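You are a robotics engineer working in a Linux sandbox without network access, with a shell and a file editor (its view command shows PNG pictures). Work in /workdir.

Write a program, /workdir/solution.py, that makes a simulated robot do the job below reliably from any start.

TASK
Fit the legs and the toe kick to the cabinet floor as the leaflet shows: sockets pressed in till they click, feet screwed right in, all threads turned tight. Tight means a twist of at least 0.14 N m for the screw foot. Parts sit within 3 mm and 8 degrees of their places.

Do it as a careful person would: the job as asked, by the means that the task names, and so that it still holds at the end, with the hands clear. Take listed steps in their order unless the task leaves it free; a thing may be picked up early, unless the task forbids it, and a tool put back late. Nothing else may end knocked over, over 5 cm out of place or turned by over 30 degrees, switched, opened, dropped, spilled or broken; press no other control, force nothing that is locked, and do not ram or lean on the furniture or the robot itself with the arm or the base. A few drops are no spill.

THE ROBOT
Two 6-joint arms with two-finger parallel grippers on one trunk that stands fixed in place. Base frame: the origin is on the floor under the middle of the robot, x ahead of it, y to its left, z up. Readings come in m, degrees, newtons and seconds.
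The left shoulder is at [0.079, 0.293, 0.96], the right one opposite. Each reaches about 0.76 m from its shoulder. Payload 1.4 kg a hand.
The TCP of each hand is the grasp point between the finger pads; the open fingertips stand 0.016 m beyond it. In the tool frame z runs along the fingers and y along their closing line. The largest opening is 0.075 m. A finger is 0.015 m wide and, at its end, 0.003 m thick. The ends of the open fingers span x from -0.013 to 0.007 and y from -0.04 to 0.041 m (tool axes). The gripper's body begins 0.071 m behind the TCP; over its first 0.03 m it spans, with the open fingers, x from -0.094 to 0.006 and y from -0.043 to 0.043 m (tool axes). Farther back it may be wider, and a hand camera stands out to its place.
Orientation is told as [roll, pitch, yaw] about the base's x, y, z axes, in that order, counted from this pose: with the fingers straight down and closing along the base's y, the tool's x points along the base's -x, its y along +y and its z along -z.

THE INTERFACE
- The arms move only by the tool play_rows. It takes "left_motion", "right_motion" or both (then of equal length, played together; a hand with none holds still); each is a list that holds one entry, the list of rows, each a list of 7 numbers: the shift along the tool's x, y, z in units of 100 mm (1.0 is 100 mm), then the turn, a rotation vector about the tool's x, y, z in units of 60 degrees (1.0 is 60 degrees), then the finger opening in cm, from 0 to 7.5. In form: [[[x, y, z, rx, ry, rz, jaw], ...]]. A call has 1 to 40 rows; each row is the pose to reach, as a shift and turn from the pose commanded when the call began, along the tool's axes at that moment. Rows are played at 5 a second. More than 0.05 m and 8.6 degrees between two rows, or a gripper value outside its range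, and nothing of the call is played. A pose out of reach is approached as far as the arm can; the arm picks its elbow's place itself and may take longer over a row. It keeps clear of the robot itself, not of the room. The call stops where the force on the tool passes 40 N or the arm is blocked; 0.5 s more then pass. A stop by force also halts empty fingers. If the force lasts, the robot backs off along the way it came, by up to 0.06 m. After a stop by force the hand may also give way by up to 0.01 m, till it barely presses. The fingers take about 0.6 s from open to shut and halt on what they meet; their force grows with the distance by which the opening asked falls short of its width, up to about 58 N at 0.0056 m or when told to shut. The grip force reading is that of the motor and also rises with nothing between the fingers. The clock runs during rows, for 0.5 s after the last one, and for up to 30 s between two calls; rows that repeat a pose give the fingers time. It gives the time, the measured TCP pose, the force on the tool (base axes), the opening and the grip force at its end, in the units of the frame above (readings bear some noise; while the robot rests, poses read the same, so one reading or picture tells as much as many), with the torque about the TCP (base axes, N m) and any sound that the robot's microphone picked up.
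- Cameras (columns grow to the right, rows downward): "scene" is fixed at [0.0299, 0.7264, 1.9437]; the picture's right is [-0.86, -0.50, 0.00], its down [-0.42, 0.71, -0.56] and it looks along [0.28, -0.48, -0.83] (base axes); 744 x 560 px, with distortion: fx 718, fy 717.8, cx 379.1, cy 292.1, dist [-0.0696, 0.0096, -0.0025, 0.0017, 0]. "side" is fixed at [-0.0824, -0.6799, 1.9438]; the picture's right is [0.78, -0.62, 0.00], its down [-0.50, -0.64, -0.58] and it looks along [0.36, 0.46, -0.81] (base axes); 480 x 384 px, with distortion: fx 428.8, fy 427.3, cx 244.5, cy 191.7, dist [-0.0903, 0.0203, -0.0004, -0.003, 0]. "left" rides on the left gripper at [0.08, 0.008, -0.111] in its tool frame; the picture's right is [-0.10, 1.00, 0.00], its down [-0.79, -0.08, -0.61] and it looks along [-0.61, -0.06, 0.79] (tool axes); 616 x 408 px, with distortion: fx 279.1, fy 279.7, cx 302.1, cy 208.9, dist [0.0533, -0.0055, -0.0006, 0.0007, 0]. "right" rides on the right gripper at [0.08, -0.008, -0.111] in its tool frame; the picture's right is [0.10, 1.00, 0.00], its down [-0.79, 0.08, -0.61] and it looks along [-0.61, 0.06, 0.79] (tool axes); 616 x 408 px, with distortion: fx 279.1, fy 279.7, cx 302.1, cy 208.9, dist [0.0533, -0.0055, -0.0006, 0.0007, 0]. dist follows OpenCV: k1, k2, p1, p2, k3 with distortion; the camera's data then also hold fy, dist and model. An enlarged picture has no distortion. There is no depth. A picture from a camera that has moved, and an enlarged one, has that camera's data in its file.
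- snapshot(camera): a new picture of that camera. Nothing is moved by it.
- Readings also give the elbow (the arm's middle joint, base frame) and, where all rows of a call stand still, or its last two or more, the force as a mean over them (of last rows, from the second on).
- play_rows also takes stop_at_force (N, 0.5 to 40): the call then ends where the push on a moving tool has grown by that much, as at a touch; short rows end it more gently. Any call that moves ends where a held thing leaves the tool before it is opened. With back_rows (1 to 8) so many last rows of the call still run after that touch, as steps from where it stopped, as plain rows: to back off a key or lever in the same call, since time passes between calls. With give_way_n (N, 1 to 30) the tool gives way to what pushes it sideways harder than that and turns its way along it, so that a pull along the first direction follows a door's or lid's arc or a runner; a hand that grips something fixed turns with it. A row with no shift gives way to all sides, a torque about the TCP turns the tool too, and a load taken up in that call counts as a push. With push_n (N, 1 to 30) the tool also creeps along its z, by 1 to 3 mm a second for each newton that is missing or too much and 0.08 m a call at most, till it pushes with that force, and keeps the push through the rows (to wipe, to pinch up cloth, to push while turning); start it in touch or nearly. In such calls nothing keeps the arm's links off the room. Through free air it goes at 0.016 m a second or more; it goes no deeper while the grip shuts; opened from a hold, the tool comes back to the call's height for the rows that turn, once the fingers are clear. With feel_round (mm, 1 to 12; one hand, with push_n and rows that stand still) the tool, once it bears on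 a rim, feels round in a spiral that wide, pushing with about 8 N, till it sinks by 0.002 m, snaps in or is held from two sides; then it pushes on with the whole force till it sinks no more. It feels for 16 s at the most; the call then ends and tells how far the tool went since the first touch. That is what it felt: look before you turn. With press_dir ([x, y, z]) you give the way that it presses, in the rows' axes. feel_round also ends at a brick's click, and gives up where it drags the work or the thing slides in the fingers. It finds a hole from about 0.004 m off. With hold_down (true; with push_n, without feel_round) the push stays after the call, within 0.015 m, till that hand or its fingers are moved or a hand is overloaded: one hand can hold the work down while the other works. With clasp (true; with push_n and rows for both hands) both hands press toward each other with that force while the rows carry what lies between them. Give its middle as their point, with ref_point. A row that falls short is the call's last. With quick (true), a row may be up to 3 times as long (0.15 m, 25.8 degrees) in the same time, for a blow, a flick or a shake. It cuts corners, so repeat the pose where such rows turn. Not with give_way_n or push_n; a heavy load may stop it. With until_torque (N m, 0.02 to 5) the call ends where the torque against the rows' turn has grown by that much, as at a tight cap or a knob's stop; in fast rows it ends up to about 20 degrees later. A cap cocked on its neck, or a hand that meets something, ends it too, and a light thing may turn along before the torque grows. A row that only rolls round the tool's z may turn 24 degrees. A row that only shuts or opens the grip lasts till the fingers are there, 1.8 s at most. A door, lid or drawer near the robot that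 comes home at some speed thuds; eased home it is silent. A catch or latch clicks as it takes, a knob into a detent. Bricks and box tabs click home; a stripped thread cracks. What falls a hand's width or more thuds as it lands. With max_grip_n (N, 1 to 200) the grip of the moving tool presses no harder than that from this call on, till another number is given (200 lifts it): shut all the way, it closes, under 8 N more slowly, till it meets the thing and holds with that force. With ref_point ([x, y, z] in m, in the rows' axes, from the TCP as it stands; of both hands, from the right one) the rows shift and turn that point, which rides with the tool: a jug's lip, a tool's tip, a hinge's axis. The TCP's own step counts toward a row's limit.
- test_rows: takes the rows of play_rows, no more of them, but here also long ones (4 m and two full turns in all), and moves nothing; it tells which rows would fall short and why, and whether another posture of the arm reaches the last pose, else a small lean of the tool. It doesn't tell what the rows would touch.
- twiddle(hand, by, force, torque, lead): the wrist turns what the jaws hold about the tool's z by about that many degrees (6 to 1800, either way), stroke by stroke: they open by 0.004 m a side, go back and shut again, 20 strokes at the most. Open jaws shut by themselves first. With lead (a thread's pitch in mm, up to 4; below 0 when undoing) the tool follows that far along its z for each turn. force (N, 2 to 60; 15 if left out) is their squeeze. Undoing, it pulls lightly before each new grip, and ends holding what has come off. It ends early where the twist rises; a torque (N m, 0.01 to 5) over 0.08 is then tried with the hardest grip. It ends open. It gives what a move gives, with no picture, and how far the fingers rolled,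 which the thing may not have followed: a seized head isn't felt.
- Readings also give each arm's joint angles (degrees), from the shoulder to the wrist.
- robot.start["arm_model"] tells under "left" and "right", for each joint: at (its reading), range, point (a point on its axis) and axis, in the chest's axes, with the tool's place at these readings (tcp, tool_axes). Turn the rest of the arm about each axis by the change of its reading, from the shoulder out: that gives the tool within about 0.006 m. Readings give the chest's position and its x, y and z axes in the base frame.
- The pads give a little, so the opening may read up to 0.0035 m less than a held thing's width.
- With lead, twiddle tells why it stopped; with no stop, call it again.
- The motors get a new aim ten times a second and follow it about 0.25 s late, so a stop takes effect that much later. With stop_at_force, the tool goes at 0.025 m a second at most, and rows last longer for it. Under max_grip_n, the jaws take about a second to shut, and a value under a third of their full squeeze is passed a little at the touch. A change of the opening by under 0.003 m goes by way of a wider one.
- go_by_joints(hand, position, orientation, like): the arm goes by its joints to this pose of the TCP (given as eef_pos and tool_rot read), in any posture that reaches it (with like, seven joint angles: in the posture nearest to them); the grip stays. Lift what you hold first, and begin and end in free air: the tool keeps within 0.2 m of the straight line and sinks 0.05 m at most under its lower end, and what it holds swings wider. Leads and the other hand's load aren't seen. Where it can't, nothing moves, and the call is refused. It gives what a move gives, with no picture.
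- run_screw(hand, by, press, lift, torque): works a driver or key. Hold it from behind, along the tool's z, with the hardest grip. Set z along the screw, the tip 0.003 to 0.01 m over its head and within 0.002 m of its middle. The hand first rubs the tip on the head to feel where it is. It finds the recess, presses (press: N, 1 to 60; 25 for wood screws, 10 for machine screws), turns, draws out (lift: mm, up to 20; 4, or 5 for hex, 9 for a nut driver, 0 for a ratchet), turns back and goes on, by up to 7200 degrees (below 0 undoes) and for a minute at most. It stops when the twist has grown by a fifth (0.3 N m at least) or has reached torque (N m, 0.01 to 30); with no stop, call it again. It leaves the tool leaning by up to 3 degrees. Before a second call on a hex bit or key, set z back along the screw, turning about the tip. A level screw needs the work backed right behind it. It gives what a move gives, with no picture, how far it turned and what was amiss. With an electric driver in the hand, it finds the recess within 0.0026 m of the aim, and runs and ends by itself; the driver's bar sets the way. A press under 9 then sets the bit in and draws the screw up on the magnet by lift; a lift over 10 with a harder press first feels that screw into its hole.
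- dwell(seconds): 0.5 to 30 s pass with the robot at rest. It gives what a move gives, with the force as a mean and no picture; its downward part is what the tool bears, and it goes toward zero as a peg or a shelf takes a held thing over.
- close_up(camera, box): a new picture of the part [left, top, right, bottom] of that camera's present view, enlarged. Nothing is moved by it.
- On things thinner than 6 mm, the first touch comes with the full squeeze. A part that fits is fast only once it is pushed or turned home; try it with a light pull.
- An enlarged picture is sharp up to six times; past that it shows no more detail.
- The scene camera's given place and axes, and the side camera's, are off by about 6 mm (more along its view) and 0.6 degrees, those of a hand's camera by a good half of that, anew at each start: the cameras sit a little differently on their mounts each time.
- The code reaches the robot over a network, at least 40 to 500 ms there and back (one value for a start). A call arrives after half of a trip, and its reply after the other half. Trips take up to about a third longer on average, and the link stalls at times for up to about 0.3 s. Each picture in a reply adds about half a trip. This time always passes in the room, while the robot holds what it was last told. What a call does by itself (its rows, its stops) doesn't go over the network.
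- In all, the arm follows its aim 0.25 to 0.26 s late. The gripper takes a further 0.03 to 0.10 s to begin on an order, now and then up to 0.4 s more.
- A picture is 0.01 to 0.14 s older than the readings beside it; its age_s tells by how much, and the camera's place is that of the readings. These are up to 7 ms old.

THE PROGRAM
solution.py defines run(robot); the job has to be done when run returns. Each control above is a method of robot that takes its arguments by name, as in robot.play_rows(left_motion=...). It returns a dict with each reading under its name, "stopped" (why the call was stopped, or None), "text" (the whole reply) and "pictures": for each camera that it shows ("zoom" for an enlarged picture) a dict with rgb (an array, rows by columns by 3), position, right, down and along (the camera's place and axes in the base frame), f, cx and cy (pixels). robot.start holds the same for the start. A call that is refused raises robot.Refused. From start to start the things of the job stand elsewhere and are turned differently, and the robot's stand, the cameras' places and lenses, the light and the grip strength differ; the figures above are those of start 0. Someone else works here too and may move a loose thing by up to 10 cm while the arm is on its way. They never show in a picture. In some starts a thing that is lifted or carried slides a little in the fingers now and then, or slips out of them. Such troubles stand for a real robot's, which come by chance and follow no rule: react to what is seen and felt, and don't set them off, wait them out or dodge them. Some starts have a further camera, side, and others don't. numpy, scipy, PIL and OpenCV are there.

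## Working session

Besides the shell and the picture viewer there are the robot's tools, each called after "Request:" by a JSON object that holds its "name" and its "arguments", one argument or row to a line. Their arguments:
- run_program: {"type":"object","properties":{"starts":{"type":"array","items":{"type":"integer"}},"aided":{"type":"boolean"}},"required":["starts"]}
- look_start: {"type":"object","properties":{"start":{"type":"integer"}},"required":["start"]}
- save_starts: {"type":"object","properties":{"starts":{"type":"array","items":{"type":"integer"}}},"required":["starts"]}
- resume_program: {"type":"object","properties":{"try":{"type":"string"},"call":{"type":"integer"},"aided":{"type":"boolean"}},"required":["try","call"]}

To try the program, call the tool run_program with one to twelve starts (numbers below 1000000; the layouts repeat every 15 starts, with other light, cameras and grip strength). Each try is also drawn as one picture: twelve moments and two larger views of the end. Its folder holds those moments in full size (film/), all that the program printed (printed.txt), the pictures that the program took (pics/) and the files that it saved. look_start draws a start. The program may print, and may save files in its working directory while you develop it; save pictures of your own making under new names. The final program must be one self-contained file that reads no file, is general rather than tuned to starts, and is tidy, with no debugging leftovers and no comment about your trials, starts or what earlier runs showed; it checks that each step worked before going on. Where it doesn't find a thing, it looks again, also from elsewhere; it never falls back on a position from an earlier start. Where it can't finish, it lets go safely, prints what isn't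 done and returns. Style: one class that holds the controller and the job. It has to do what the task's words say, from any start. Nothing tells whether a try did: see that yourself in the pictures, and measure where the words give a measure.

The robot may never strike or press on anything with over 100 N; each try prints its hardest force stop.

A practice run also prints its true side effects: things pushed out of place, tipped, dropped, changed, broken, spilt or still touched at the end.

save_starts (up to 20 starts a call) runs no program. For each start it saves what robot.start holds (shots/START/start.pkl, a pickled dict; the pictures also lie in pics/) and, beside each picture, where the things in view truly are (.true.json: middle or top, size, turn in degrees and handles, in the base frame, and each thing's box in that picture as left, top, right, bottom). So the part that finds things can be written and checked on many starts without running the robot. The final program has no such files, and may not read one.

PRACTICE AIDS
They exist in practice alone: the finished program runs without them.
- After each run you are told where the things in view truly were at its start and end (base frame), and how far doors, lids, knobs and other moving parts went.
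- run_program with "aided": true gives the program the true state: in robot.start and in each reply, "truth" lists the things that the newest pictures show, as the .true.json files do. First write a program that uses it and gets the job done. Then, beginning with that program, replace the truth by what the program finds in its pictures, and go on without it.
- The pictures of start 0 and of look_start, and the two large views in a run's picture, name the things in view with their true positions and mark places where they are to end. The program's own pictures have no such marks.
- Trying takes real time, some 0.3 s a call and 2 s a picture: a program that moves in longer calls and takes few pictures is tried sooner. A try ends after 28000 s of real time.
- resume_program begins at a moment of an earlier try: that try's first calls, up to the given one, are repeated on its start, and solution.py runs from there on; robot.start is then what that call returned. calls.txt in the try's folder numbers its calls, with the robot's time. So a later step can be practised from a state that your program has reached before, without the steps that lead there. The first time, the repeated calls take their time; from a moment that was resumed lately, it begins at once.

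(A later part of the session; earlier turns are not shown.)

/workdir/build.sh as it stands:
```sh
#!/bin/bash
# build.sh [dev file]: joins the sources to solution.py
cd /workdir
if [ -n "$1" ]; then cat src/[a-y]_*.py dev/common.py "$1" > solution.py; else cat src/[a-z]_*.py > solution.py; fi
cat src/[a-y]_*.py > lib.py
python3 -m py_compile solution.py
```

```bash
cd /workdir; export OMP_NUM_THREADS=1 OPENBLAS_NUM_THREADS=1; ./build.sh; (timeout 560 python3 tools/mock.py 11,4,13,0,1,3,12 own > /tmp/m1.txt 2>&1 &) ; timeout 560 python3 tools/mock.py 8,9,6,2,5,10,14 own > /tmp/m2.txt 2>&1; sleep 20; cut -c1-260 /tmp/m1.txt /tmp/m2.txt | tail -60
```

```text
The legs and the toe kick are fitted.
== 11 sim 1047 cpu 29 calls 400 pics 100 Lsocket(-106,399)p0 leg0 p0 Rsocket(-124,-236)p0 leg1 p0 Rsocket(-129,-326)p0 leg3 p0 Lsocket(-124,244)p0 leg2 p0 Ltube(48,459)p20 leg0 p20 Ltube(185,267)p35 leg1 p35 Ltube(-107,317)p20 leg3 p20 Ltube(259,233)p30 leg2 p
The legs and the toe kick are fitted.
== 4 sim 1133 cpu 27 calls 449 pics 107 Rsocket(-93,-445)p10 leg1 p10 Lsocket(-141,237)p25 leg0 p25 Lsocket(-142,336)p0 leg2 p0 Rsocket(-136,-248)p0 leg3 p0 Ltube(30,213)p25 leg0 p25 Ltube(-51,486)p20 leg2 p20 Ltube(-57,431)p35 leg3 p35 Ltube(218,233)p50 down(
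The legs and the toe kick are fitted.
== 13 sim 1096 cpu 37 calls 425 pics 108 Ltube(26,162)p11 down(0,315)t90 Lsocket(-31,460)p0 leg0 p0 Rsocket(-111,-363)p0 leg1 p0 Rsocket(-109,-257)p0 leg3 p0 Lsocket(-151,255)p5 leg2 p5 Ltube(116,410)p20 leg0 p20 Ltube(155,241)p35 leg1 p35 Ltube(263,320)p30 le
The legs and the toe kick are fitted.
== 0 sim 1114 cpu 32 calls 427 pics 107 Ltube(54,167)p11 down(15,315)t90 Lsocket(-129,454)p10 leg0 p10 Rsocket(-119,-237)p5 leg1 p5 Rsocket(-121,-341)p0 leg3 p0 Lsocket(-113,243)p0 leg2 p0 Ltube(-113,333)p20 leg0 p20 Ltube(202,258)p40 leg1 p40 Ltube(-31,453)p2
The legs and the toe kick are fitted.
== 1 sim 1023 cpu 23 calls 386 pics 96 Lsocket(-113,253)p0 leg0 p0 Rsocket(-120,-239)p5 leg1 p5 Rsocket(-130,-334)p5 leg3 p5 Lsocket(-121,339)p5 leg2 p5 Ltube(-17,444)p20 leg0 p20 Ltube(134,233)p40 leg1 p40 Ltube(176,293)p20 leg3 p20 Ltube(-70,437)p20 leg2 p20
The legs and the toe kick are fitted.
== 3 sim 1148 cpu 49 calls 432 pics 111 Rsocket(-94,-228)p0 leg1 p0 Lsocket(-143,270)p0 leg0 p0 Lsocket(-9,431)p0 leg2 p0 Rsocket(-98,-309)p0 leg3 p0 Ltube(118,441)p20 leg0 p20 Ltube(265,162)p40 leg1 p40 Ltube(176,270)p19 down(-75,-0)t90 Rtube(-75,-0)p50 leg3 
The legs and the toe kick are fitted.
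== 12 sim 1107 cpu 20 calls 450 pics 107 Rsocket(-113,-229)p10 leg1 p10 Rsocket(-108,288)p30 leg0 p30 Rsocket(-134,-342)p0 leg3 p0 Lsocket(-116,379)p0 leg2 p0 Ltube(80,454)p35 leg0 p35 Ltube(-106,468)p20 leg2 p20 Ltube(188,248)p45 leg3 p45 Ltube(238,332)p55 do
The legs and the toe kick are fitted.
== 8 sim 1188 cpu 49 calls 462 pics 118 Lsocket(-136,344)p5 leg0 p5 Rsocket(-133,-379)p15 leg1 p15 Rsocket(-134,-272)p0 leg3 p0 Lsocket(-128,252)p0 leg2 p0 Ltube(37,437)p20 leg0 p20 Ltube(-144,432)p35 leg1 p35 Ltube(-27,453)p20 leg3 p20 Ltube(218,261)p40 leg2 
The legs and the toe kick are fitted.
== 9 sim 1137 cpu 30 calls 440 pics 110 Rsocket(-163,-222)p5 leg1 p5 Lsocket(-102,241)p15 leg0 p15 Lsocket(-39,461)p0 leg2 p0 Rsocket(-133,-349)p0 leg3 p0 Ltube(119,426)p20 leg0 p20 Rtube(-2,260)p40 leg1 p40 Ltube(-123,334)p20 leg2 p20 Ltube(-171,397)p30 leg3 
The legs and the toe kick are fitted.
== 6 sim 1070 cpu 36 calls 400 pics 100 Rsocket(-135,-349)p0 leg1 p0 Lsocket(-129,252)p5 leg0 p5 Lsocket(-130,402)p5 leg2 p5 Rsocket(-137,-434)p0 leg3 p0 Ltube(-59,497)p20 leg0 p20 Ltube(70,253)p20 leg1 p20 Ltube(266,194)p30 leg3 p30 Ltube(153,461)p30 down(-0,
The legs and the toe kick are fitted.
== 2 sim 1048 cpu 22 calls 397 pics 96 Lsocket(-112,254)p5 leg0 p5 Rsocket(-118,-354)p10 leg1 p10 Rsocket(-160,-273)p5 leg3 p5 Lsocket(10,471)p0 leg2 p0 Ltube(-145,327)p20 leg0 p20 Ltube(131,469)p20 leg2 p20 Ltube(284,284)p40 leg3 p40 Rtoe kick(217,-15)p26 Ltu
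The legs and the toe kick are fitted.
== 5 sim 1013 cpu 24 calls 387 pics 96 Rsocket(-157,-251)p0 leg1 p0 Lsocket(-115,379)p5 leg0 p5 Lsocket(-113,246)p0 leg2 p0 Rsocket(-142,-357)p0 leg3 p0 Ltube(-25,469)p20 leg0 p20 Ltube(243,266)p40 leg1 p40 Ltube(177,239)p20 leg2 p20 Ltube(-106,467)p25 leg3 p2
The legs and the toe kick are fitted.
== 10 sim 1051 cpu 26 calls 400 pics 100 Rsocket(-112,-233)p0 leg1 p0 Lsocket(-115,257)p5 leg0 p5 Lsocket(-120,405)p0 leg3 p0 Rsocket(-121,-361)p0 leg2 p0 Ltube(118,437)p20 leg0 p20 Ltube(143,218)p25 leg1 p25 Ltube(203,223)p20 leg3 p20 Ltube(3,440)p20 leg2 p20
The legs and the toe kick are fitted.
== 14 sim 1067 cpu 19 calls 415 pics 100 Rsocket(-126,-328)p0 leg1 p0 Lsocket(-148,242)p10 leg0 p10 Lsocket(-116,320)p0 leg2 p0 Rsocket(-162,-419)p0 leg3 p0 Ltube(60,466)p20 leg0 p20 Ltube(-22,458)p20 leg3 p20 Ltube(-129,472)p20 leg2 p20 Ltube(269,282)p55 leg1
```

```bash
cd /workdir; cat src/l_handle.py src/m_job.py
```

```text
    # -------------------------------------------------------------------------------------- taking and leaving

    def prospects(self, kind, leaning, fitting, without, reserved):
        """Where a part in the hand may go, with the cost from there on; and the cost onward from each grasp.

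        It goes to an open leg if it is for fitting now, or to a free spot from which it is taken anew. The farther it
        is leaning, the more tilts are tried for setting it down.
        """
        bodies, alike = self.bodies(*without), like_turns(kind)
        goals = np.array([level(*LEGS[leg], kind.seat) for leg in self.open_legs(kind.name)])
        goal_costs = 6.0 * (goals[:, 0, 3] < 0)
        direct = np.min([folded(kind, grasp_table(self.arms, kind, goal, bodies, kind.entry - kind.seat + HOVER)) + cost
                         for goal, cost in zip(goals, goal_costs)], 0) + blindness(grasps(kind.name)[0][0])
        reserved = [*reserved, *((leg, 85 * MM) for leg in LEGS), *(((KICK_READY[0, 3], y), 60 * MM) for y in (-0.04, 0.04))]
        rests, tables, risks = [], [], []
        for number, spot in enumerate(staging_spots(self.bodies(), self.grounds(), reserved)):
            for tilt in kind.tilts[:1 + (number < 7) * sum(leaning > np.array([30, 110]) * DEG)]:
                for yaw in YAWS[::2] if tilt else YAWS[:1]:
                    rest = level(*spot, yaw) @ resting(kind, tilt)
                    if distances(carry(shift(z=12 * MM) @ rest, kind.shape.corners), bodies).min() > 10 * MM:
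                        table = grasp_table(self.arms, kind, rest, bodies)
                        for turn in range(1 if tilt and kind.name == "socket" else direct.shape[1]):
                            rests.append(rest @ spin(2, YAWS[turn]))
                            tables.append(folded(kind, np.roll(table, -turn, 1)))
                            risks.append(6.0 * (kind.name == "tube" and not tilt))
        if not rests:
            raise RuntimeError("there is no free spot on the bench")
        held, rest_costs = staging_costs(direct, np.array(tables), np.array(risks))
        if not fitting:
            goal_costs, rest_costs = goal_costs + np.inf, np.minimum(rest_costs, 10 * STAGING)
            held = (np.array(tables) + rest_costs[:, None, None, None, None]).min(0)
        goals, rests = ((np.array(poses)[:, None] @ alike).reshape(-1, 4, 4) for poses in (goals, rests))
        return SimpleNamespace(held=np.tile(held, (1, len(alike), 1, 1)), goals=goals, rests=rests,
                               goal_costs=np.repeat(goal_costs, len(alike)), rest_costs=np.repeat(rest_costs, len(alike)))

    def rise_for(self, thing):
        """How far a thing has to be lifted to be free."""
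        on_leg = np.linalg.norm(LEGS - thing.pose[:2, 3], axis=1).min() < 10 * MM
        return max(RISE, (thing.kind.entry + HOVER - thing.pose[2, 3]) * on_leg)

    def best_grasp(self, thing, prospects, without=(), near=None):
        """The best way to take a part; where an arm is given as near, one that differs little from how that stands."""
        kind, bodies = thing.kind, self.bodies(thing, *without)
        poses = grasps(kind.name)[0]
        table = grasp_table(self.arms, kind, thing.pose, bodies, self.rise_for(thing)) + prospects.held
        table += self.random.uniform(0, min(self.setbacks, 4), table.shape[:3] + (1,))
        for number, arm in enumerate(self.arms):
            if arm is near:
                table[number] += 1.5 * (3 - np.einsum("ij,...ij", self.pose(arm)[:3, :3], (thing.pose @ poses)[..., :3, :3])) * 4
            elif near or self.parked(arm):
                table[number] += 5 if near else 1
        best = np.unravel_index(table.argmin(), table.shape)
        return SimpleNamespace(cost=table[best], arm=self.arms[best[0]], pose=poses[best[1:]], thing=thing, prospects=prospects,
                               gap=min(width_at(kind, poses[best[1:]]) + SPARE, OPEN))

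    def plan(self, parts, fitting, without=(), reserved=()):
        """The best grasp of any of these parts of one kind, or None."""
        leaning = max(lean(part.pose) for part in parts)
        prospects = self.prospects(parts[0].kind, leaning, fitting, [*without, *parts[:len(parts) == 1]], reserved)
        return cheapest(self.best_grasp(part, prospects, without) for part in parts)

    def look_closely(self, arm, thing):
        """Measures a resting thing anew with the camera of the hand that is over it."""
        corners = carry(thing.pose, thing.kind.shape.corners)
        view = self.photo(arm.name, corners, 0.3)
        fit = self.refit([view], thing, 4 * MM)
        if not fit or fit.score < LIKELY:
            fit = best_of((fit, self.refit([self.photo(arm.name, corners, 1.0)], thing, 10 * MM)))
        if not fit or fit.score < FOUND:
            self.doubts.append(middle_of(thing))
            self.forget(thing)
            raise RuntimeError(f"the {thing.kind.name} isn't where it was seen")
        thing.pose = square_up(view, fit.pose, self.screens(thing)) if thing.kind.name == "tube" else fit.pose

    def go_over(self, grasp):
        grasp.arm.gap = grasp.gap
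        self.travel(grasp.arm, joints_for(grasp.arm, shift(z=self.rise_for(grasp.thing)) @ grasp.thing.pose @ grasp.pose)[0])

    def fetch(self, grasp):
        """Goes to a part, looks at it, and takes it with the grasp that then seems best. Gives the arm, or None
        if the part turns out to lie so that no grasp serves."""
        thing = grasp.thing
        for _ in range(3):
            self.go_over(grasp)
            arm = grasp.arm
            self.look_closely(arm, thing)
            grasp = self.best_grasp(thing, grasp.prospects, near=arm)
            if np.isinf(grasp.cost):
                return None
            if grasp.arm is arm and np.linalg.norm(to_twist(inverse(self.pose(arm)) @ thing.pose @ grasp.pose)[3:]) < 25 * DEG:
                break
        self.go_over(grasp)
        self.close_on(grasp.arm, thing, thing.pose @ grasp.pose)
        self.move(grasp.arm, shift(z=self.rise_for(thing)) @ thing.pose @ grasp.pose, 0.4)
        self.regard_load(grasp.arm)
        return grasp.arm

    def nudge(self, nip):
        """Moves a part that no grasp serves over the bench, by the fingertips."""
        arm, part, how = nip.arm, nip.part, nip.how
        arm.gap, place = how.gap, middle_of(part)
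        self.travel(arm, joints_for(arm, shift(z=NIP_RISE) @ nip.hand @ how.back)[0])
        self.look_closely(arm, part)
        hand = rigid(place=middle_of(part) - place) @ nip.hand
        for pose in (shift(z=0.0 if how.gap else 12 * MM) @ hand @ how.back, hand):
            self.trim(arm, 0.7)
            self.move(arm, pose, 0.15)
        self.settle(arm, 1 * MM)
        self.forget(part)
        self.surveyed = False
        self.set_gap(arm, 0, max_grip_n=10)
        for share in (0.1, 0.3, 0.6, 1):
            end = rigid(place=share * nip.way + how.lift * UP) @ hand
            self.move(arm, end, 0.15)
            self.trim(arm, 0.6)
        self.set_gap(arm, how.gap)
        end = end @ how.back if how.gap else rigid(place=14 * MM * UP - 22 * MM * unit(nip.way)) @ end
        self.move(arm, end, 0.15)
        self.move(arm, shift(z=RISE) @ end, 0.3)

    def close_on(self, arm, thing, hand):
        """Brings the open hand down to a pose at a thing, and grips the thing; a little higher if the first grip is amiss."""
        gap = arm.gap
        self.trim(arm)
        self.move(arm, shift(z=0.7 * RISE) @ hand)
        self.trim(arm, 0.7)
        for higher in (0, 3 * MM):
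            self.move(arm, shift(z=higher) @ hand, 0.35)
            if self.settle(arm, 1.5 * MM) > (12 if thing.kind.large else 7) * MM:
                raise RuntimeError(f"the hand didn't get down to the {thing.kind.name}")
            self.set_gap(arm, 0, max_grip_n=200)
            self.forget(thing)
            if -4.5 * MM < self.width(arm) - width_at(thing.kind, inverse(thing.pose) @ hand) < 2.5 * MM:
                grip = inverse(self.pose(arm)) @ thing.pose
                arm.load = SimpleNamespace(kind=thing.kind, grip=grip, width=self.width(arm), origin=thing.pose)
                return
            self.set_gap(arm, gap)
        raise RuntimeError(f"the fingers didn't close on the {thing.kind.name}")

    def holds(self, arm):
        return arm.load is not None and abs(self.width(arm) - arm.load.width) < 6 * MM

    def regard_load(self, arm, also=np.zeros((0, 3))):
        """Measures how a part sits in the hand, in a picture that also shows some points. Gives that picture."""
        load = arm.load
        if not self.holds(arm):
            raise RuntimeError(f"the {load.kind.name} has left the hand")
        view = self.photo(arm.name, np.vstack([carry(self.load_pose(arm), load.kind.shape.corners), also]))
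        best = None
        for scale in (1, 3):
            fit = fit_shape([view], load.kind.shape, self.load_pose(arm), held_spread(load, scale), self.screens(), 3 * scale)
            best = fit if fit and (not best or fit.score > best.score) else best
            if best and best.score > SURE:
                break
        if best and best.score < FOUND:
            raise RuntimeError(f"the {load.kind.name} isn't seen in the hand")
        if best:
            pose = square_up(view, best.pose, self.screens()) if load.kind.name == "tube" else best.pose
            load.grip = inverse(self.pose(arm)) @ pose
        return view

    def load_joints(self, arm, pose):
        """Joint angles that bring the load to a pose."""
        return joints_for(arm, pose @ inverse(arm.load.grip))[0]

    def bear(self, arm, pose, force):
        """Aims the load at a pose and bears down on it with a force."""
        order = self.load_joints(arm, pose) + self.leaning(arm, -UP * force, pose[:3, 3])
        stopped = self.play(arm, np.array([(arm.aim + order) / 2, order, order]))
        if not self.holds(arm):
            raise RuntimeError(f"the {arm.load.kind.name} has left the hand")
        return stopped

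    def release(self, arm, rise):
        """Eases off, opens the fingers and rises."""
        self.play(arm, arm.joints[None])
        hand, arm.load = true_pose(arm, arm.aim), None
        self.set_gap(arm, self.width(arm) + SPARE + 2 * MM)
        self.move(arm, shift(z=rise) @ hand, 0.5)

    def best_place(self, arm, poses, costs, rise):
        """The cost and the pose of the best of some places for the load."""
        usable = np.isfinite(costs)
        costs = costs[usable] + pose_costs(arm, poses[usable] @ inverse(arm.load.grip), arm.load.width + SPARE, self.bodies(), rise, 25 * DEG)
        return (costs.min(), poses[usable][costs.argmin()]) if len(costs) else (np.inf, None)

    def set_down(self, arm, prospects):
        """Sets the load down on the best free spot, or else where it came from."""
        cost, rest = self.best_place(arm, prospects.rests, np.minimum(prospects.rest_costs, 10 * STAGING), RISE)
        rest, kind = rest if np.isfinite(cost) else arm.load.origin, arm.load.kind
        self.travel(arm, self.load_joints(arm, shift(z=RISE) @ rest))
        self.regard_load(arm)
        self.trim(arm)
        self.move(arm, shift(z=8 * MM) @ rest @ inverse(arm.load.grip), 0.4)
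        self.trim(arm, 0.7)
        self.move(arm, shift(z=-1 * MM) @ rest @ inverse(arm.load.grip), 0.06)
        self.bear(arm, shift(z=-3 * MM) @ rest, 2)
        thing = SimpleNamespace(kind=kind, pose=shift(*(self.load_pose(arm) - rest)[:2, 3]) @ rest)
        self.loose.append(thing)
        self.release(arm, RISE)
        self.look_closely(arm, thing)

    # ------------------------------------------------------------------------------------------------ the legs

    def advance(self, name):
        """Brings one part of a kind to its leg, or does what has to come before that."""
        legs = LEGS[self.open_legs(name)]
        strays = [thing for thing in self.loose if thing.kind.name in LEG_PARTS
                  and np.linalg.norm(legs - middle_of(thing)[:2], axis=1).min() < 70 * MM]
        parts = strays[:1] or self.things(name)
        if not parts:
            self.doubts = []
            raise RuntimeError(f"no {name} is to be seen")
        fitting = parts[0].kind.name == name
        grasp = self.plan(parts, fitting) or self.make_way(parts, legs, fitting)
        for kick in self.things("toe kick"):
            if grasp and apart(kick.pose, KICK_READY) > 35 * MM and grazes(grasp, (KICK, kick.pose)):
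                return self.stand_kick(kick)
        arm = grasp and self.fetch(grasp)
        if arm:
            self.deliver(arm, grasp.prospects)

    def nip_for(self, parts, without=(), only_far=True):
        """The best way to draw one of some parts nearer, or None; as a rule only of those that no hand can grasp."""
        if only_far:
            parts = [part for part in parts if np.isinf(grasp_table(self.arms, part.kind, part.pose, self.bodies(part, *without)).min())]
        return cheapest(best_nip(self.arms, part, self.bodies(part, *without)) for part in parts)

    def make_way(self, parts, legs, fitting):
        """Where none of some parts can be brought to its place: draws one nearer, or stands the toe kick elsewhere, or
        gives the grasp with which to take another part out of the way."""
        places = np.vstack([[middle_of(part) for part in parts], np.c_[legs, [FLOOR_TOP] * len(legs)]])
        others = [thing for thing in self.loose if thing.kind.name != "holder" and all(thing is not part for part in parts)
                  and apart(thing.pose, KICK_READY) > 20 * MM]
        others = sorted(others, key=lambda thing: distances(places, [(thing.kind.shape, thing.pose)], 0.3).min())[:4]
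        nip = self.nip_for(parts)
        options = [(nip.cost, None)] if nip else []
        for group in [[other] for other in others] + [others] * (len(others) > 1):
            way = self.plan(parts, fitting, group) or self.nip_for(parts, group)
            options += [(way.cost + 50 * len(group) ** 2 * (len(group) > 1) + STAGING * (1 + other.kind.large), other)
                        for other in group if way]
        for _, other in sorted(options, key=lambda option: option[0]):
            if other is None:
                return self.nudge(nip)
            if other.kind.large:
                return self.stand_kick(other)
            grasp = self.plan([other], False, reserved=[(middle_of(part), 0.17) for part in parts])
            if grasp:
                return grasp
        nip = self.nip_for(parts, only_far=False) or cheapest(
            best_shove(self.arms, part, self.bodies(part), self.grounds(), self.random) for part in parts)
        if nip:
            return self.nudge(nip)
        for part in parts:
            self.doubts.append(middle_of(part))
            self.forget(part)
        raise RuntimeError(f"no {parts[0].kind.name} can be brought to its place")

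    def deliver(self, arm, prospects):
        """Fits the part in the hand where it can go straight to a leg; else sets it down."""
        kind = arm.load.kind
        for _ in range(2):
            cost, goal = self.best_place(arm, prospects.goals, prospects.goal_costs, kind.entry - kind.seat + HOVER)
            cost += blindness(inverse(arm.load.grip))
            if np.isinf(cost) or cost > self.best_place(arm, prospects.rests, prospects.rest_costs, RISE)[0] + 4:
                break
            leg = int(np.linalg.norm(LEGS - goal[:2, 3], axis=1).argmin())
            entry = self.take_aim(arm, leg, shift(z=kind.entry - kind.seat) @ goal)
            if entry is not None and self.feel_in(arm, entry):
                return self.leave_on_leg(arm, leg)
            self.move(arm, shift(z=kind.entry + HOVER - self.load_pose(arm)[2, 3]) @ true_pose(arm, arm.aim), 0.4)
        self.set_down(arm, prospects)

    def take_aim(self, arm, leg, entry):
        """Brings a part over its leg and sees both in one picture. Gives the pose in which it should enter, or None
        if it has slid in the fingers so far that the hand can't bring it there."""
        kind = arm.load.kind
        support = self.fitted.get(({"tube": "socket", "clip": "tube", "foot": "tube"}.get(kind.name), leg))
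        shape, pose = (support.kind.shape, support.pose) if support else (LEG_HOLES, shift(*LEGS[leg]))
        self.travel(arm, self.load_joints(arm, shift(z=HOVER) @ entry))
        view = self.regard_load(arm, carry(pose, shape.corners))
        spread = np.r_[np.array([2.5, 2.5, 0.2]) * MM, np.array([1, 1, 0] if kind.entry > 0.1 else [0.1, 0.1, 0.5]) * DEG + 1e-4]
        fit = fit_shape([view], shape, pose, spread, [(kind.shape, self.load_pose(arm)), *self.screens(support)])
        if fit and fit.score < FOUND:
            self.forget(support)
            raise RuntimeError("the leg isn't where it was seen")
        if fit:
            entry = shift(*(carry(fit.pose, [(0, 0, kind.entry - pose[2, 3])])[0] - entry[:3, 3])[:2]) @ entry
        cost = pose_costs(arm, (shift(z=kind.seat - kind.entry) @ entry @ inverse(arm.load.grip))[None], arm.load.width,
                          self.bodies(), kind.entry - kind.seat, 25 * DEG)
        self.trim(arm)
        return entry if np.isfinite(cost[0]) else None

    def tap(self, arm, pose, force):
        """Lowers the load onto a pose and bears on it lightly. Tells where it got to from there."""
        path = np.array([self.load_joints(arm, shift(z=height * MM) @ pose) for height in (10, 10, 7, 4, 1.5, -2, -5)])
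        stopped = self.play(arm, path[:4])
        self.trim(arm, 0.6)
        stopped = stopped or self.play(arm, path[4:] + np.outer((0, 0.5, 1), self.leaning(arm, -UP * force, pose[:3, 3])))
        if not self.holds(arm) or (stopped and "reach" not in stopped):
            raise RuntimeError(f"the {arm.load.kind.name} was stopped over its leg: {stopped}")
        return self.load_pose(arm)[:3, 3] - pose[:3, 3]

    def feel_in(self, arm, entry):
        """Taps wherever the opening most likely is, until the part sinks in and goes home. Tells whether it did.

        A foot sinks in so little that the height of the rim is felt first, by a tap well beside the opening.
        """
        kind, sight = arm.load.kind, entry[:3, 3] - self.camera_pose(arm.name)[:3, 3]
        doubt = (np.eye(2) + 0.7 * np.outer(sight[:2], sight[:2]) / sight[2] ** 2) * MM ** 2
        offsets = np.moveaxis(np.mgrid[-32:33, -32:33], 0, -1) * 0.25 * MM
        squares = (offsets @ np.linalg.inv(doubt) * offsets).sum(-1)
        belief, heights, drift = np.exp(-squares / 2) + 0.03 * np.exp(-squares / 12), [], np.zeros(2)
        self.clicked = False
        for number in range(6 if kind.name == "tube" else 15):
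            aim = offsets.reshape(-1, 2)[ndimage.gaussian_filter(belief, 3.2).argmax()]
            rim = np.clip(np.median(heights) + 1 * MM, -2 * MM, 4 * MM) if heights else 0.0
            known = np.median([-0.7 * MM, *heights])
            if kind.name == "foot":
                aim = aim if number else 9 * MM * unit(self.pose(arm)[:2, 1])
                known = max(np.median(heights), -1.5 * MM if number > 2 else -np.inf) if number else -2.3 * MM
            reached = self.tap(arm, shift(*aim - drift, rim) @ entry, 5 if kind.name == "socket" else 3) + (*aim - drift, rim)
            if kind.name == "foot" and reached[2] < -11 * MM:
                raise RuntimeError("the foot didn't meet its tube")
            if reached[2] < known - kind.dip and (kind.name == "foot" or self.push_home(arm, shift(*reached[:2]) @ entry)):
                return True
            heights.append(reached[2])
            drift = np.clip(drift + 0.4 * (reached[:2] - aim), -3 * MM, 3 * MM)
            belief *= 1 - 0.9 / (1 + np.exp((np.linalg.norm(offsets - reached[:2], axis=-1) - 1 * MM) / (0.2 * MM)))
        return False

    def push_home(self, arm, entry):
        """Presses a socket in until it clicks, or slides another part down as far as it goes. Tells whether it got there."""
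        kind = arm.load.kind
        if kind.name == "socket":
            for force in (8, 14, 19, 24, 29, 32):
                stopped = self.bear(arm, shift(z=-6 * MM) @ entry, force)
                if self.clicked or stopped or (force > 12 and self.load_pose(arm)[2, 3] > kind.entry - 2 * MM):
                    break
            for force in (12, 2) * (not self.clicked):
                self.bear(arm, entry, force)
            return self.clicked or self.load_pose(arm)[2, 3] < kind.seat + 1 * MM
        seat = shift(z=kind.seat - kind.entry) @ entry
        if kind.name == "clip":
            seat = level(*(self.fitted["tube", int(np.linalg.norm(LEGS - seat[:2, 3], axis=1).argmin())].pose[:2, 3] + seat[:2, 3]) / 2, kind.seat)
        for force, turn in ((3, 0), (4, 4), (4, -4), (6, 8), (6, -8), (9, 0)):
            height = np.inf
            while self.load_pose(arm)[2, 3] < height - 3 * MM:
                height = self.load_pose(arm)[2, 3]
                share = (kind.entry - max(height - (6 if turn else 12) * MM, kind.seat - 2 * MM)) / (kind.entry - kind.seat)
                self.bear(arm, blend(entry, seat, share) @ spin(2, turn * DEG), force)
                if self.load_pose(arm)[2, 3] < kind.seat + 2.5 * MM:
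                    return True
        return False

    def leave_on_leg(self, arm, leg):
        """Lets go of a part on its leg, a clip with its tab turned exactly to the front, and checks how it sits.
        For a socket its click has told that."""
        kind = arm.load.kind
        if kind.name == "socket":
            self.fitted["socket", leg] = SimpleNamespace(kind=kind, pose=level(*LEGS[leg], kind.seat))
            return self.release(arm, kind.entry - kind.seat + HOVER)
        for _ in range(3 * (kind.name == "clip")):
            self.play(arm, arm.joints[None])
            self.regard_load(arm)
            here = self.load_pose(arm)
            if abs(heading(here)) < 0.8 * DEG:
                break
            self.play(arm, self.load_joints(arm, here @ spin(2, -heading(here)))[None])
        part = SimpleNamespace(kind=kind, pose=level(*self.load_pose(arm)[:2, 3], kind.seat, heading(self.load_pose(arm))))
        self.release(arm, kind.entry - kind.seat + HOVER)
        view = self.photo(arm.name, carry(part.pose, kind.shape.corners), 0.3)
        fit = fit_shape([view], kind.shape, part.pose, np.r_[np.array([1.5, 1.5, 3]) * MM, np.array([1, 1, 3]) * DEG], self.screens())
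        if not fit or fit.score < FOUND:
            raise RuntimeError(f"the {kind.name} isn't seen on its leg")
        part.pose = fit.pose
        if kind.name == "clip":
            self.park(arm)
            seen = self.see_clip(part)
            part.pose = seen if abs(heading(seen)) > 3 * CLIP_SLACK else part.pose
        self.note_on_leg(part, leg, 5 * MM)

    def see_clip(self, clip):
        """The pose of a clip on its leg as the fixed cameras show it; as it was if they don't."""
        views = [self.photo(name, carry(clip.pose, CLIP.corners), 0.5) for name in self.stands]
        fit = fit_shape(views, CLIP, clip.pose, np.r_[1 * MM, 1 * MM, 0.1 * MM, 1e-3, 1e-3, 3 * DEG], self.screens(clip))
        return fit.pose if fit and fit.score > FOUND else clip.pose

    def screw_arc(self, foot):
        """The arm that can turn a foot farthest in one stroke, its grasp, the middle and the angle of the stroke, and
        the turn at which the hand comes and goes."""
        kind, choices = foot.kind, []
        for arm, pitch in itertools.product(self.arms, np.arange(0, 56, 5) * DEG):
            grasp = grasp_poses(kind.grip * UP, 0, pitch, BACKS[0] * np.sin(pitch))
            base = carry(arm.stand, [arm.links.base])[0]
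            yaws = np.arctan2(*(foot.pose[:2, 3] - base[:2])[::-1]) + np.arange(115, -116, -5) * DEG
            poses = rigid(about(2, yaws), (*foot.pose[:2, 3], FOOT_HOME)) @ grasp
            turning, leaving = (np.isfinite(pose_costs(arm, poses, OPEN, self.bodies(foot), height - FOOT_HOME, margin=(6 * MM, room)))
                                for height, room in ((kind.seat, 5 * DEG), (OVER_FOOT, 2 * DEG)))
            for run in ndimage.find_objects(ndimage.label(turning)[0]):
                stroke, middle = min(np.ptp(yaws[run]), np.pi), yaws[run].mean()
                merit = stroke * (1 - 0.6 * pitch) - 2 * (len(arm.sightings) < 5)
                if stroke > 17 * DEG and leaving[run].any():
                    choices.append(SimpleNamespace(arm=arm, grasp=grasp, middle=middle, stroke=stroke, merit=merit,
                                                   door=min(middle - yaws[run][leaving[run]], key=abs)))
        if not choices:
            raise RuntimeError("no hand can turn the foot")
        return max(choices, key=lambda choice: choice.merit)

    def arc_joints(self, arc, turns, heights):
        """Joint angles for the hand at a foot, turned clockwise from the middle of its stroke, with the foot at some heights."""
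        places = np.r_[arc.axis, 0] + np.multiply.outer(heights, UP)
        return joints_for(arc.arm, rigid(about(2, arc.middle - np.asarray(turns)), places) @ arc.grasp)[0]

    def screw(self, leg):
        """Screws a foot in with a light grip by as much as the pictures show to be left, then tightens it with a hard one."""
        foot = self.fitted["foot", leg]
        arc = self.screw_arc(foot)
        arm, arc.axis, arc.arm.gap, tight, stalled = arc.arm, foot.pose[:2, 3], OPEN, False, False
        self.travel(arm, self.arc_joints(arc, arc.door, OVER_FOOT))
        for _ in range(10):
            height = self.see_foot(arm, foot)
            if not hasattr(foot, "home"):
                foot.home = np.clip(height - foot.kind.seat, -3 * MM, 3 * MM) + FOOT_HOME
            left = (height - foot.home) / THREAD_PITCH * 2 * np.pi
            if tight and height < foot.home + 2.5 * MM:
                return self.tight.add(leg)
            arc.axis = (foot.pose[:2, 3] + LEGS[leg]) / 2
            self.trim(arm)
            self.follow(arm, self.arc_joints(arc, arc.door, height + np.array([20, 8, 0]) * MM))
            self.trim(arm, 0.5)
            if left > 50 * DEG and not tight and not stalled:
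                height, stalled = self.spin_foot(arc, height, left)
            else:
                tight, stalled = self.tighten(arc, height), False
                foot.home -= 0.6 * MM * (not tight)
            self.follow(arm, self.arc_joints(arc, arc.door, np.linspace(height, OVER_FOOT, 4)))
        raise RuntimeError("the foot doesn't come right in and tight")

    def see_foot(self, arm, foot):
        """Measures a foot on its tube, and tells the height of its lower end."""
        view = self.photo(arm.name, carry(foot.pose, FOOT.corners), 0.5)
        spread = np.r_[np.array([3, 3, 3]) * MM, 1.5 * DEG, 1.5 * DEG, 1e-4]
        fits = [fit_shape([view], FOOT, level(*foot.pose[:2, 3], z), spread, self.screens(foot), 2)
                for z in np.linspace(FOOT_HOME, foot.kind.seat, 3)]
        fit = best_of(fits)
        if not fit or fit.score < FOUND:
            self.forget(foot)
            raise RuntimeError("the foot isn't seen on its tube")
        foot.pose = level(*carry(fit.pose, [foot.kind.grip * UP])[0, :2], fit.pose[2, 3])
        return fit.pose[2, 3]

    def swing(self, arc, start, end, heights):
        """Turns the hand about the foot's axis."""
        count = 2 + int(abs(end - start) / (14 * DEG))
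        self.follow(arc.arm, self.arc_joints(arc, np.linspace(start, end, count), np.linspace(*heights, count)), quick=True)

    def grip_foot(self, arm, force):
        self.set_gap(arm, 0, max_grip_n=force)
        if abs(self.width(arm) - KINDS["foot"].width) > 5 * MM:
            raise RuntimeError("the fingers didn't close on the foot")

    def open_hand(self, arm):
        self.play(arm, arm.joints[None])
        self.set_gap(arm, OPEN)

    def spin_foot(self, arc, height, angle):
        """Turns a foot in by an angle, stroke by stroke, with a grip that slips at the stop. Tells how high it
        should be then, and whether it has met the stop."""
        strokes = int(np.ceil(angle / arc.stroke))
        arm, half, now = arc.arm, angle / strokes / 2, arc.door
        for _ in range(strokes):
            self.swing(arc, now, -half, (height, height))
            self.grip_foot(arm, 14)
            lower = height - THREAD_PITCH * half / np.pi
            self.swing(arc, -half, half, (height - 1 * MM, lower - 1 * MM))
            now, height, stalled = half, lower, self.reading[f"{arm.name}_torque"][2] > 0.2
            self.open_hand(arm)
            if stalled:
                break
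        self.swing(arc, now, arc.door, (height, height))
        return height, stalled

    def tighten(self, arc, height):
        """Twists a foot with the hardest grip, a little farther each time. Tells whether it stood the twist."""
        arm, tight = arc.arm, False
        turns = np.arange(-1, 1, 3 * DEG / min(arc.stroke / 2, 35 * DEG)) * min(arc.stroke / 2, 35 * DEG)
        self.swing(arc, arc.door, turns[0], (height, height))
        self.grip_foot(arm, 200)
        for turn in turns[1:]:
            self.follow(arm, self.arc_joints(arc, [turn], height - 1 * MM))
            tight = self.reading[f"{arm.name}_torque"][2] > TIGHT
            if tight:
                break
        self.open_hand(arm)
        self.swing(arc, turn, arc.door, (height, height))
        return tight
```

```bash
cd /workdir; cat src/n_kick.py | sed -n 150,310p; cat src/z_run.py; cat src/k_survey.py
```

```text
        for arm in self.arms:
            self.park(arm)
        self.follow_floor()
        kick = next(iter(self.things("toe kick")), None)
        if not kick:
            raise RuntimeError("the toe kick isn't to be seen standing")
        if apart(kick.pose, KICK_READY) > 35 * MM:
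            return self.stand_kick(kick)
        seen, channels = self.see_standing(kick), np.array([(0, 0.12, 0), (0, -0.12, 0)])
        misses = np.abs(carry(kick.pose, channels) - carry(KICK_HOME, channels))
        self.kick_hung = seen and misses[:, 0].max() < 3.2 * MM and misses[:, 1].max() < (1.8 + 0.2 * self.hangings) * MM
        if not self.kick_hung:
            home = shift(*self.see_tabs()[:2], FLOOR_TOP)
            arm = self.take_kick(kick, KICK_HOME)
            self.feel_onto_tabs(arm, home)
            self.centre_kick(arm)
            self.hangings += 1
            self.leave_kick(arm)

    def feel_onto_tabs(self, arm, home):
        """Tries wherever the channels most likely meet the tabs, until the toe kick slides down."""
        offsets = np.arange(-20, 21) * 0.4 * MM
        belief, drift = np.exp(-(offsets / MM) ** 2 / 3) + 0.05 * np.exp(-(offsets / MM) ** 2 / 24), 0.0
        for number in range(9):
            aim = offsets[ndimage.gaussian_filter1d(belief, 3).argmax()]
            over = shift(y=aim - drift, z=KICK_LIFT) @ home
            self.move(arm, shift(x=-15 * MM, z=15 * MM) @ over @ inverse(arm.load.grip), 0.3)
            if number:
                self.regard_kick(arm)
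            stuck = self.slide_kick(arm, over)
            if stuck is None:
                return
            reached = stuck[1, 3] - home[1, 3]
            drift = np.clip(drift + 0.5 * (reached - aim), -3 * MM, 3 * MM)
            belief *= 1 - 0.7 / (1 + np.exp((np.abs(offsets - reached) - 1.5 * MM) / (0.3 * MM)))
        raise RuntimeError("the toe kick doesn't go down on the tabs")

    def slide_kick(self, arm, over):
        """Leans the toe kick's back lightly against the tabs and lowers it to the floor. Where it sticks, it is lifted
        again, and that pose is given."""
        for back, share in ((9 * MM, 0.8), (3 * MM, 0.6)):
            self.move(arm, shift(x=-back, z=back) @ over @ inverse(arm.load.grip), 0.12)
            self.trim(arm, share)
        push, down = self.leaning(arm, np.array([1.5, 0, 0]), over[:3, 3]), self.leaning(arm, -UP * 2, self.pose(arm)[:3, 3])
        self.follow(arm, self.load_joints(arm, over) + np.outer((0.3, 0.6, 1), push))
        start = over
        for drop, least in ((17 * MM, 11 * MM), (KICK_LIFT + 3 * MM, KICK_LIFT - 5 * MM)):
            end = shift(z=-drop) @ over
            self.follow(arm, self.load_joints(arm, blend(start, end, np.linspace(0.15, 1, 7))) + push + down)
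            start, here = end, self.load_pose(arm)
            if here[2, 3] > over[2, 3] - least:
                self.follow(arm, self.load_joints(arm, blend(here, shift(z=5 * MM) @ over, np.linspace(0, 1, 5))))
                return here
        return None

    def centre_kick(self, arm):
        """Shifts the hung toe kick along its length, the clips turning with it, until it is flush with the floor's sides."""
        self.play(arm, arm.joints[None])
        for _ in range(6):
            kick = SimpleNamespace(kind=arm.load.kind, pose=self.load_pose(arm))
            if self.see_standing(kick):
                arm.load.grip = inverse(self.pose(arm)) @ kick.pose
            if abs(kick.pose[1, 3]) < 0.8 * MM:
                return
            self.move(arm, shift(y=np.clip(-kick.pose[1, 3], -2.5 * MM, 2.5 * MM)) @ true_pose(arm, arm.aim), 0.1)

    # ------------------------------------------------------------------------------------------------- the job

    def clear_view(self, middle):
        self.choose_parks(middle)
        for arm in self.arms:
            self.park(arm)
            self.renew_order(arm)

    def prepare(self):
        """Finds the floor and the leaflet, and learns the arms' errors."""
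        if not self.framed:
            self.clear_view((0.42, 0, 0))
            self.find_floor()
        self.clear_view((0, 0, 0))
        if "leaflet" not in self.fixtures:
            self.find_leaflet()
        self.follow_floor()
        for arm in self.arms:
            if len(arm.sightings) < 5:
                self.calibrate(arm)
                self.park(arm, blind=True)
                if self.follow_floor() > 3 * MM:
                    arm.sightings = []
                if len(arm.sightings) < 5 and self.setbacks < 4:
                    raise RuntimeError(f"the {arm.name} arm's errors couldn't be measured")
        self.ready = True

    def let_go(self, arm):
        """After a setback: sets down what the hand still holds, or just opens it, and rises clear."""
        if self.holds(arm) and not hasattr(arm.load, "troubled"):
            arm.load.troubled, kind = True, arm.load.kind
            height = 60 * MM if kind.large else kind.entry + HOVER
            self.move(arm, shift(z=max(height - self.load_pose(arm)[2, 3], 5 * MM)) @ self.pose(arm), 0.3)
            if kind.large:
                self.put_kick(arm)
            else:
                self.set_down(arm, self.prospects(kind, np.pi / 2, False, (), ()))
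        arm.load = None
        if self.pose(arm)[2, 3] < 0.17:
            arm.trail = np.zeros(6)
            self.play(arm, arm.joints[None])
            self.set_gap(arm, arm.gap or self.width(arm) + SPARE)
            self.follow(arm, self.rows_along(arm, way_up(arm, arm.aim, 0.18 - self.pose(arm)[2, 3], 0), 0.5))

    def still_to_do(self):
        steps = [f"{len(self.open_legs(name))} x {name}" for name in LEG_PARTS if self.open_legs(name)]
        steps += [f"{len(LEGS) - len(self.tight)} x screwing a foot tight"] * (len(self.tight) < len(LEGS))
        return steps + ["the toe kick"] * (not self.kick_hung)

    def next_step(self):
        """Does the next thing in the leaflet's order."""
        slack = [leg for name, leg in self.fitted if name == "foot" and leg not in self.tight]
        names = [name for name in LEG_PARTS if self.open_legs(name)]
        way = self.room_shift() if names[:1] == ["tube"] and self.drags < 4 else None
        if way is not None:
            self.drag_floor(way)
        elif slack:
            self.screw(slack[0])
        elif names:
            self.advance(names[0])
        else:
            self.hang_kick()

    def work(self):
        """Works through the job; after each setback it lets go, looks at everything anew and goes on from there."""
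        steps = 0
        while self.still_to_do() and self.setbacks <= MOST_SETBACKS and steps < MOST_STEPS:
            try:
                if self.surveyed:
                    steps += 1
                    self.next_step()
                else:
                    for arm in self.arms:
                        self.let_go(arm)
                    if not self.ready:
                        self.prepare()
                    self.survey()
                    self.surveyed = True
            except (RuntimeError, ValueError, self.robot.Refused) as trouble:
                self.setbacks, self.surveyed = self.setbacks + 1, False
                print(f"Setback: {trouble}.")
        for arm in self.arms:
            for step in (self.let_go, self.let_go, self.park):
                try:
                    step(arm)
                except (RuntimeError, ValueError, self.robot.Refused) as trouble:
                    print(f"While clearing the {arm.name} hand: {trouble}.")
        print(f"Not done: {', '.join(self.still_to_do())}." if self.still_to_do() else "The legs and the toe kick are fitted.")


def run(robot):
    CabinetFitter(robot).work()

    # ---------------------------------------------------------------------------------- what is on the bench

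    def things(self, name):
        return [thing for thing in self.loose if thing.kind.name == name]

    def known(self):
        return [*self.loose, *self.fitted.values()]

    def missing(self, name):
        return KINDS[name].count - sum(thing.kind.name == name for thing in self.known())

    def open_legs(self, name):
        return [leg for leg in (FRONT_LEGS if name == "clip" else range(len(LEGS))) if (name, leg) not in self.fitted]

    def screens(self, *without):
        return [(thing.kind.shape, thing.pose) for thing in self.known() if all(thing is not other for other in without)]

    def bodies(self, *without):
        return [*self.fixtures.values(), (FLOOR, np.eye(4)), *self.screens(*without)]

    def grounds(self):
        return [(FLOOR, np.eye(4)), *((HOLDER, holder.pose) for holder in self.things("holder"))]

    def forget(self, thing):
        """Takes a thing off the list of what is known; but a socket that has clicked stays in."""
        self.loose = [other for other in self.loose if other is not thing]
        self.fitted = {key: other for key, other in self.fitted.items() if other is not thing or key[0] == "socket"}

    def find_leaflet(self):
        views = [self.photo(name, carry(shift(0.3), TILE), 0) for name in self.stands]
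        fit = search_views(views, KINDS["leaflet"], (0.2, 0.4, -0.2, 0.2))
        if not fit or fit.score < FOUND - 0.04 * self.setbacks:
            raise RuntimeError("the leaflet wasn't found")
        self.fixtures["leaflet"] = (LEAFLET_ROOM, fit.pose)

    def follow_floor(self):
        """Measures where the floor lies now, and refers everything to that. Tells how far it has moved."""
        views = [self.photo(name, FLOOR.corners, 0.25) for name in self.stands]
        fit = fit_shape(views, FLOOR, np.eye(4), resting_spread(np.eye(4), 4 * MM, 0.1 * MM, 1 * DEG, 0, 0.02 * DEG), self.screens())
        if not fit or fit.score < SURE:
            fit = best_of((fit, search_views(views, KINDS["floor"], (-0.15, 0.15, -0.15, 0.15))))
        if not fit or fit.score < LIKELY:
            return 0.0
        floor = level(*fit.pose[:2, 3], 0, heading(fit.pose))
        self.floor_seen = floor if self.floor_seen is None else self.floor_seen
        moved = floor @ inverse(self.floor_seen)
        way = np.abs(carry(moved, HOLES) - HOLES).max()
        if way > 1 * MM:
            self.refer_to(moved)
        return way

    def on_floor(self, thing):
        return ground_height(thing.pose[None, :3, 3], self.grounds()[:1])[0] > 0

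    def refer_to(self, floor):
        """Refers everything to a new pose of the floor."""
        back = inverse(floor)
        self.stands = {name: back @ pose for name, pose in self.stands.items()}
        self.fixtures = {name: (shape, back @ pose) for name, (shape, pose) in self.fixtures.items()}
        for arm in self.arms:
            arm.stand = back @ arm.stand
        for thing in self.loose:
            thing.pose = thing.pose if self.on_floor(thing) else back @ thing.pose

    def refit(self, views, thing, sideways):
        """The fit of a resting thing near where it is thought to be, or None if too little of that place shows."""
        spread = resting_spread(thing.pose, sideways, 2 * MM, (1.5 if thing.kind.large else 5) * DEG,
                                20 * DEG * (thing.kind.name == "tube"))
        fit = fit_shape(views, thing.kind.shape, thing.pose, spread, [*self.grounds()[:1], *self.screens(thing)])
        return fit if fit and shows_enough(fit, thing.kind, 0.6) else None

    def rating(self, views, thing):
        """How well the cameras that should see a thing do show it; the better where two of them agree."""
        scores = {}
        for view in views:
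            fit = self.refit([view], thing, 2.5 * MM)
            if fit:
                scores[view.name] = max(scores.get(view.name, 0), fit.score)
        return np.mean(list(scores.values())) + 0.07 * (len(scores) - 1) if scores else 0.0

    def wanted(self, thing):
        """Whether a thing that seems to be seen is one that is missing."""
        middle = middle_of(thing)
        doubted = sum(np.linalg.norm(middle - place) < 15 * MM for place in self.doubts) > 1
        printed = distances(middle[None], [self.fixtures["leaflet"]])[0] < 0
        return self.missing(thing.kind.name) > 0 and not (doubted or printed or overlaps(thing.kind, middle[None], self.known())[0])

    def accept(self, fits, score):
        for fit in sorted(fits, key=lambda one: -one.score):
            if fit.score > score and self.wanted(fit):
                self.loose.append(SimpleNamespace(kind=fit.kind, pose=fit.pose))

    def spot_things(self, views):
        """Looks in the views for what is missing: the large things first, then upright parts, then fallen ones.

        Gives the fits that remain in doubt.
        """
        fits = []
        for names, tilts, least, score in ((LARGE_THINGS, slice(1), FOUND, HINT), (LEG_PARTS, slice(1), HINT, SURE),
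                                           (LEG_PARTS, slice(1, None), HINT, CERTAIN)):
            for view, name in itertools.product(views, names):
                if self.missing(name) and KINDS[name].tilts[tilts]:
                    for fit in search_view(view, KINDS[name], KINDS[name].tilts[tilts], BENCH_AREA, self.grounds(),
                                           self.known(), 3 + 2 * self.missing(name)):
                        if fit.score > least and self.wanted(fit):
                            fit.score = self.rating(views, fit) if len(views) > 1 else fit.score
                            fits.append(fit)
                            self.accept([fit] * (name in LEG_PARTS), CERTAIN + 0.04)
            self.accept(fits, score)
        return sorted(filter(self.wanted, fits), key=lambda fit: -fit.score)

    def spot_leaning(self, views):
        """Looks for missing parts at the tilts in between, as they may rest against something. Gives the fits."""
        fits = []
        for name, view in itertools.product(LEG_PARTS, views):
            if self.missing(name):
                tilts = [tilt for tilt in LEANS if tilt < 90 or name != "clip"]
                for fit in search_view(view, KINDS[name], tilts, BENCH_AREA, self.grounds(), self.known(), 20):
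                    if fit.score > HINT and self.wanted(fit):
                        spread = resting_spread(fit.pose, 5 * MM, 5 * MM, 4 * DEG, 20 * DEG * (name == "tube"), 4 * DEG)
                        fit.pose = (fit_shape(views, fit.kind.shape, fit.pose, spread, self.screens()) or fit).pose
                        fit.score = self.rating(views, fit)
                        fits.append(fit)
                self.accept(fits, CERTAIN + 0.04)
        return fits

    def look_over(self, place):
        """A picture of a place on the bench from above, by the hand that gets there best; None if neither does."""
        choices = []
        for arm in self.arms:
            base = carry(arm.stand, [arm.links.base])[0]
            turn, pitch, height = np.array(list(itertools.product((0, -25, 25), range(-10, 46, 5), (0.19, 0.22, 0.25)))).T
            poses = tool_pose(height[:, None] * UP, np.arctan2(*(place - base[:2])[::-1]) + turn * DEG, pitch * DEG)
            cameras = poses @ arm.mount
            sights = cameras[:, :3, :3] @ (0, -0.3, 1)
            poses[:, :2, 3] += place - (cameras[:, :3, 3] - sights * cameras[:, 2:3, 3] / sights[:, 2:])[:, :2]
            costs = pose_costs(arm, poses, OPEN, self.bodies() + [(BENCH, shift(z=0.1))], 0) + np.abs(pitch) / 10 - height * 15
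            choices.append((costs.min(), arm, poses[costs.argmin()]))
        cost, arm, pose = min(choices, key=lambda choice: choice[0])
        if np.isinf(cost):
            return None
        self.travel(arm, joints_for(arm, pose)[0], blind=True)
        return self.photo(arm.name)

    def survey(self):
        """Finds every loose thing anew: in the fixed cameras, then with the hands' cameras what those don't show."""
        for arm in self.arms:
            self.park(arm, blind=True)
            self.renew_order(arm)
        self.follow_floor()
        views = [self.photo(name, carry(shift(y=y), TILE), 0) for y in (0.0, 0.34, -0.34) for name in self.stands]
        lost = [thing for thing in self.loose if self.rating(views, thing) < (FOUND if thing.kind.large else LIKELY)]
        for thing in lost:
            self.forget(thing)
        self.check_open_legs(views)
        hints, looks = self.spot_things(views), []
        for hint, place in [*((hint, middle_of(hint)[:2]) for hint in lost + hints), *((None, place) for place in LOOKOUTS)]:
            needed = self.wanted(hint) if hint else any(map(self.missing, LARGE_THINGS + LEG_PARTS))
            if needed and all(np.linalg.norm(np.subtract(place, other)) > 60 * MM for other in looks):
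                looks.append(place)
                close = list(filter(None, [self.look_over(np.array(place))]))
                self.check_open_legs(close)
                hints += self.spot_things(close)
                views += close
        self.accept(hints, SURE)
        self.accept(hints + self.spot_leaning(views), LIKELY)
        self.accept([hint for hint in hints if hint.kind.large], FOUND)
        for kick in self.things("toe kick"):
            self.see_standing(kick)
            self.fixtures.setdefault("stand", (STAND_SHAPE, level(*kick.pose[:2, 3], STAND_TOP, heading(kick.pose))))

    def check_open_legs(self, views):
        """Finds a tube, clip or foot that has come to rest on its leg although it wasn't seen home."""
        for name in [name for name in LEG_PARTS if self.open_legs(name)][:1]:
            kind = KINDS[name]
            for leg in self.open_legs(name) * (name != "socket"):
                yaws = YAWS if name == "clip" else YAWS[:1]
                spread = np.r_[np.array([1.5, 1.5, 3]) * MM, np.array([1, 1, 4]) * DEG]
                fits = [fit_shape(views, kind.shape, level(*LEGS[leg], kind.seat, yaw), spread, self.screens(), 1) for yaw in yaws]
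                fit = best_of(fits)
                if fit and fit.score > LIKELY and self.missing(name):
                    self.note_on_leg(SimpleNamespace(kind=kind, pose=fit.pose), leg, 2.5 * MM)

    def note_on_leg(self, part, leg, slack):
        """Counts a part that was seen on its leg as fitted if it is low enough and turned right, else as loose."""
        kind = part.kind
        turned = kind.name == "clip" and abs(heading(part.pose)) > CLIP_SLACK
        if turned or (part.pose[2, 3] > kind.seat + slack and kind.name != "foot"):
            self.loose.append(part)
        else:
            self.fitted[kind.name, leg] = part
            part.pose = level(*part.pose[:2, 3], kind.seat, heading(part.pose))
```

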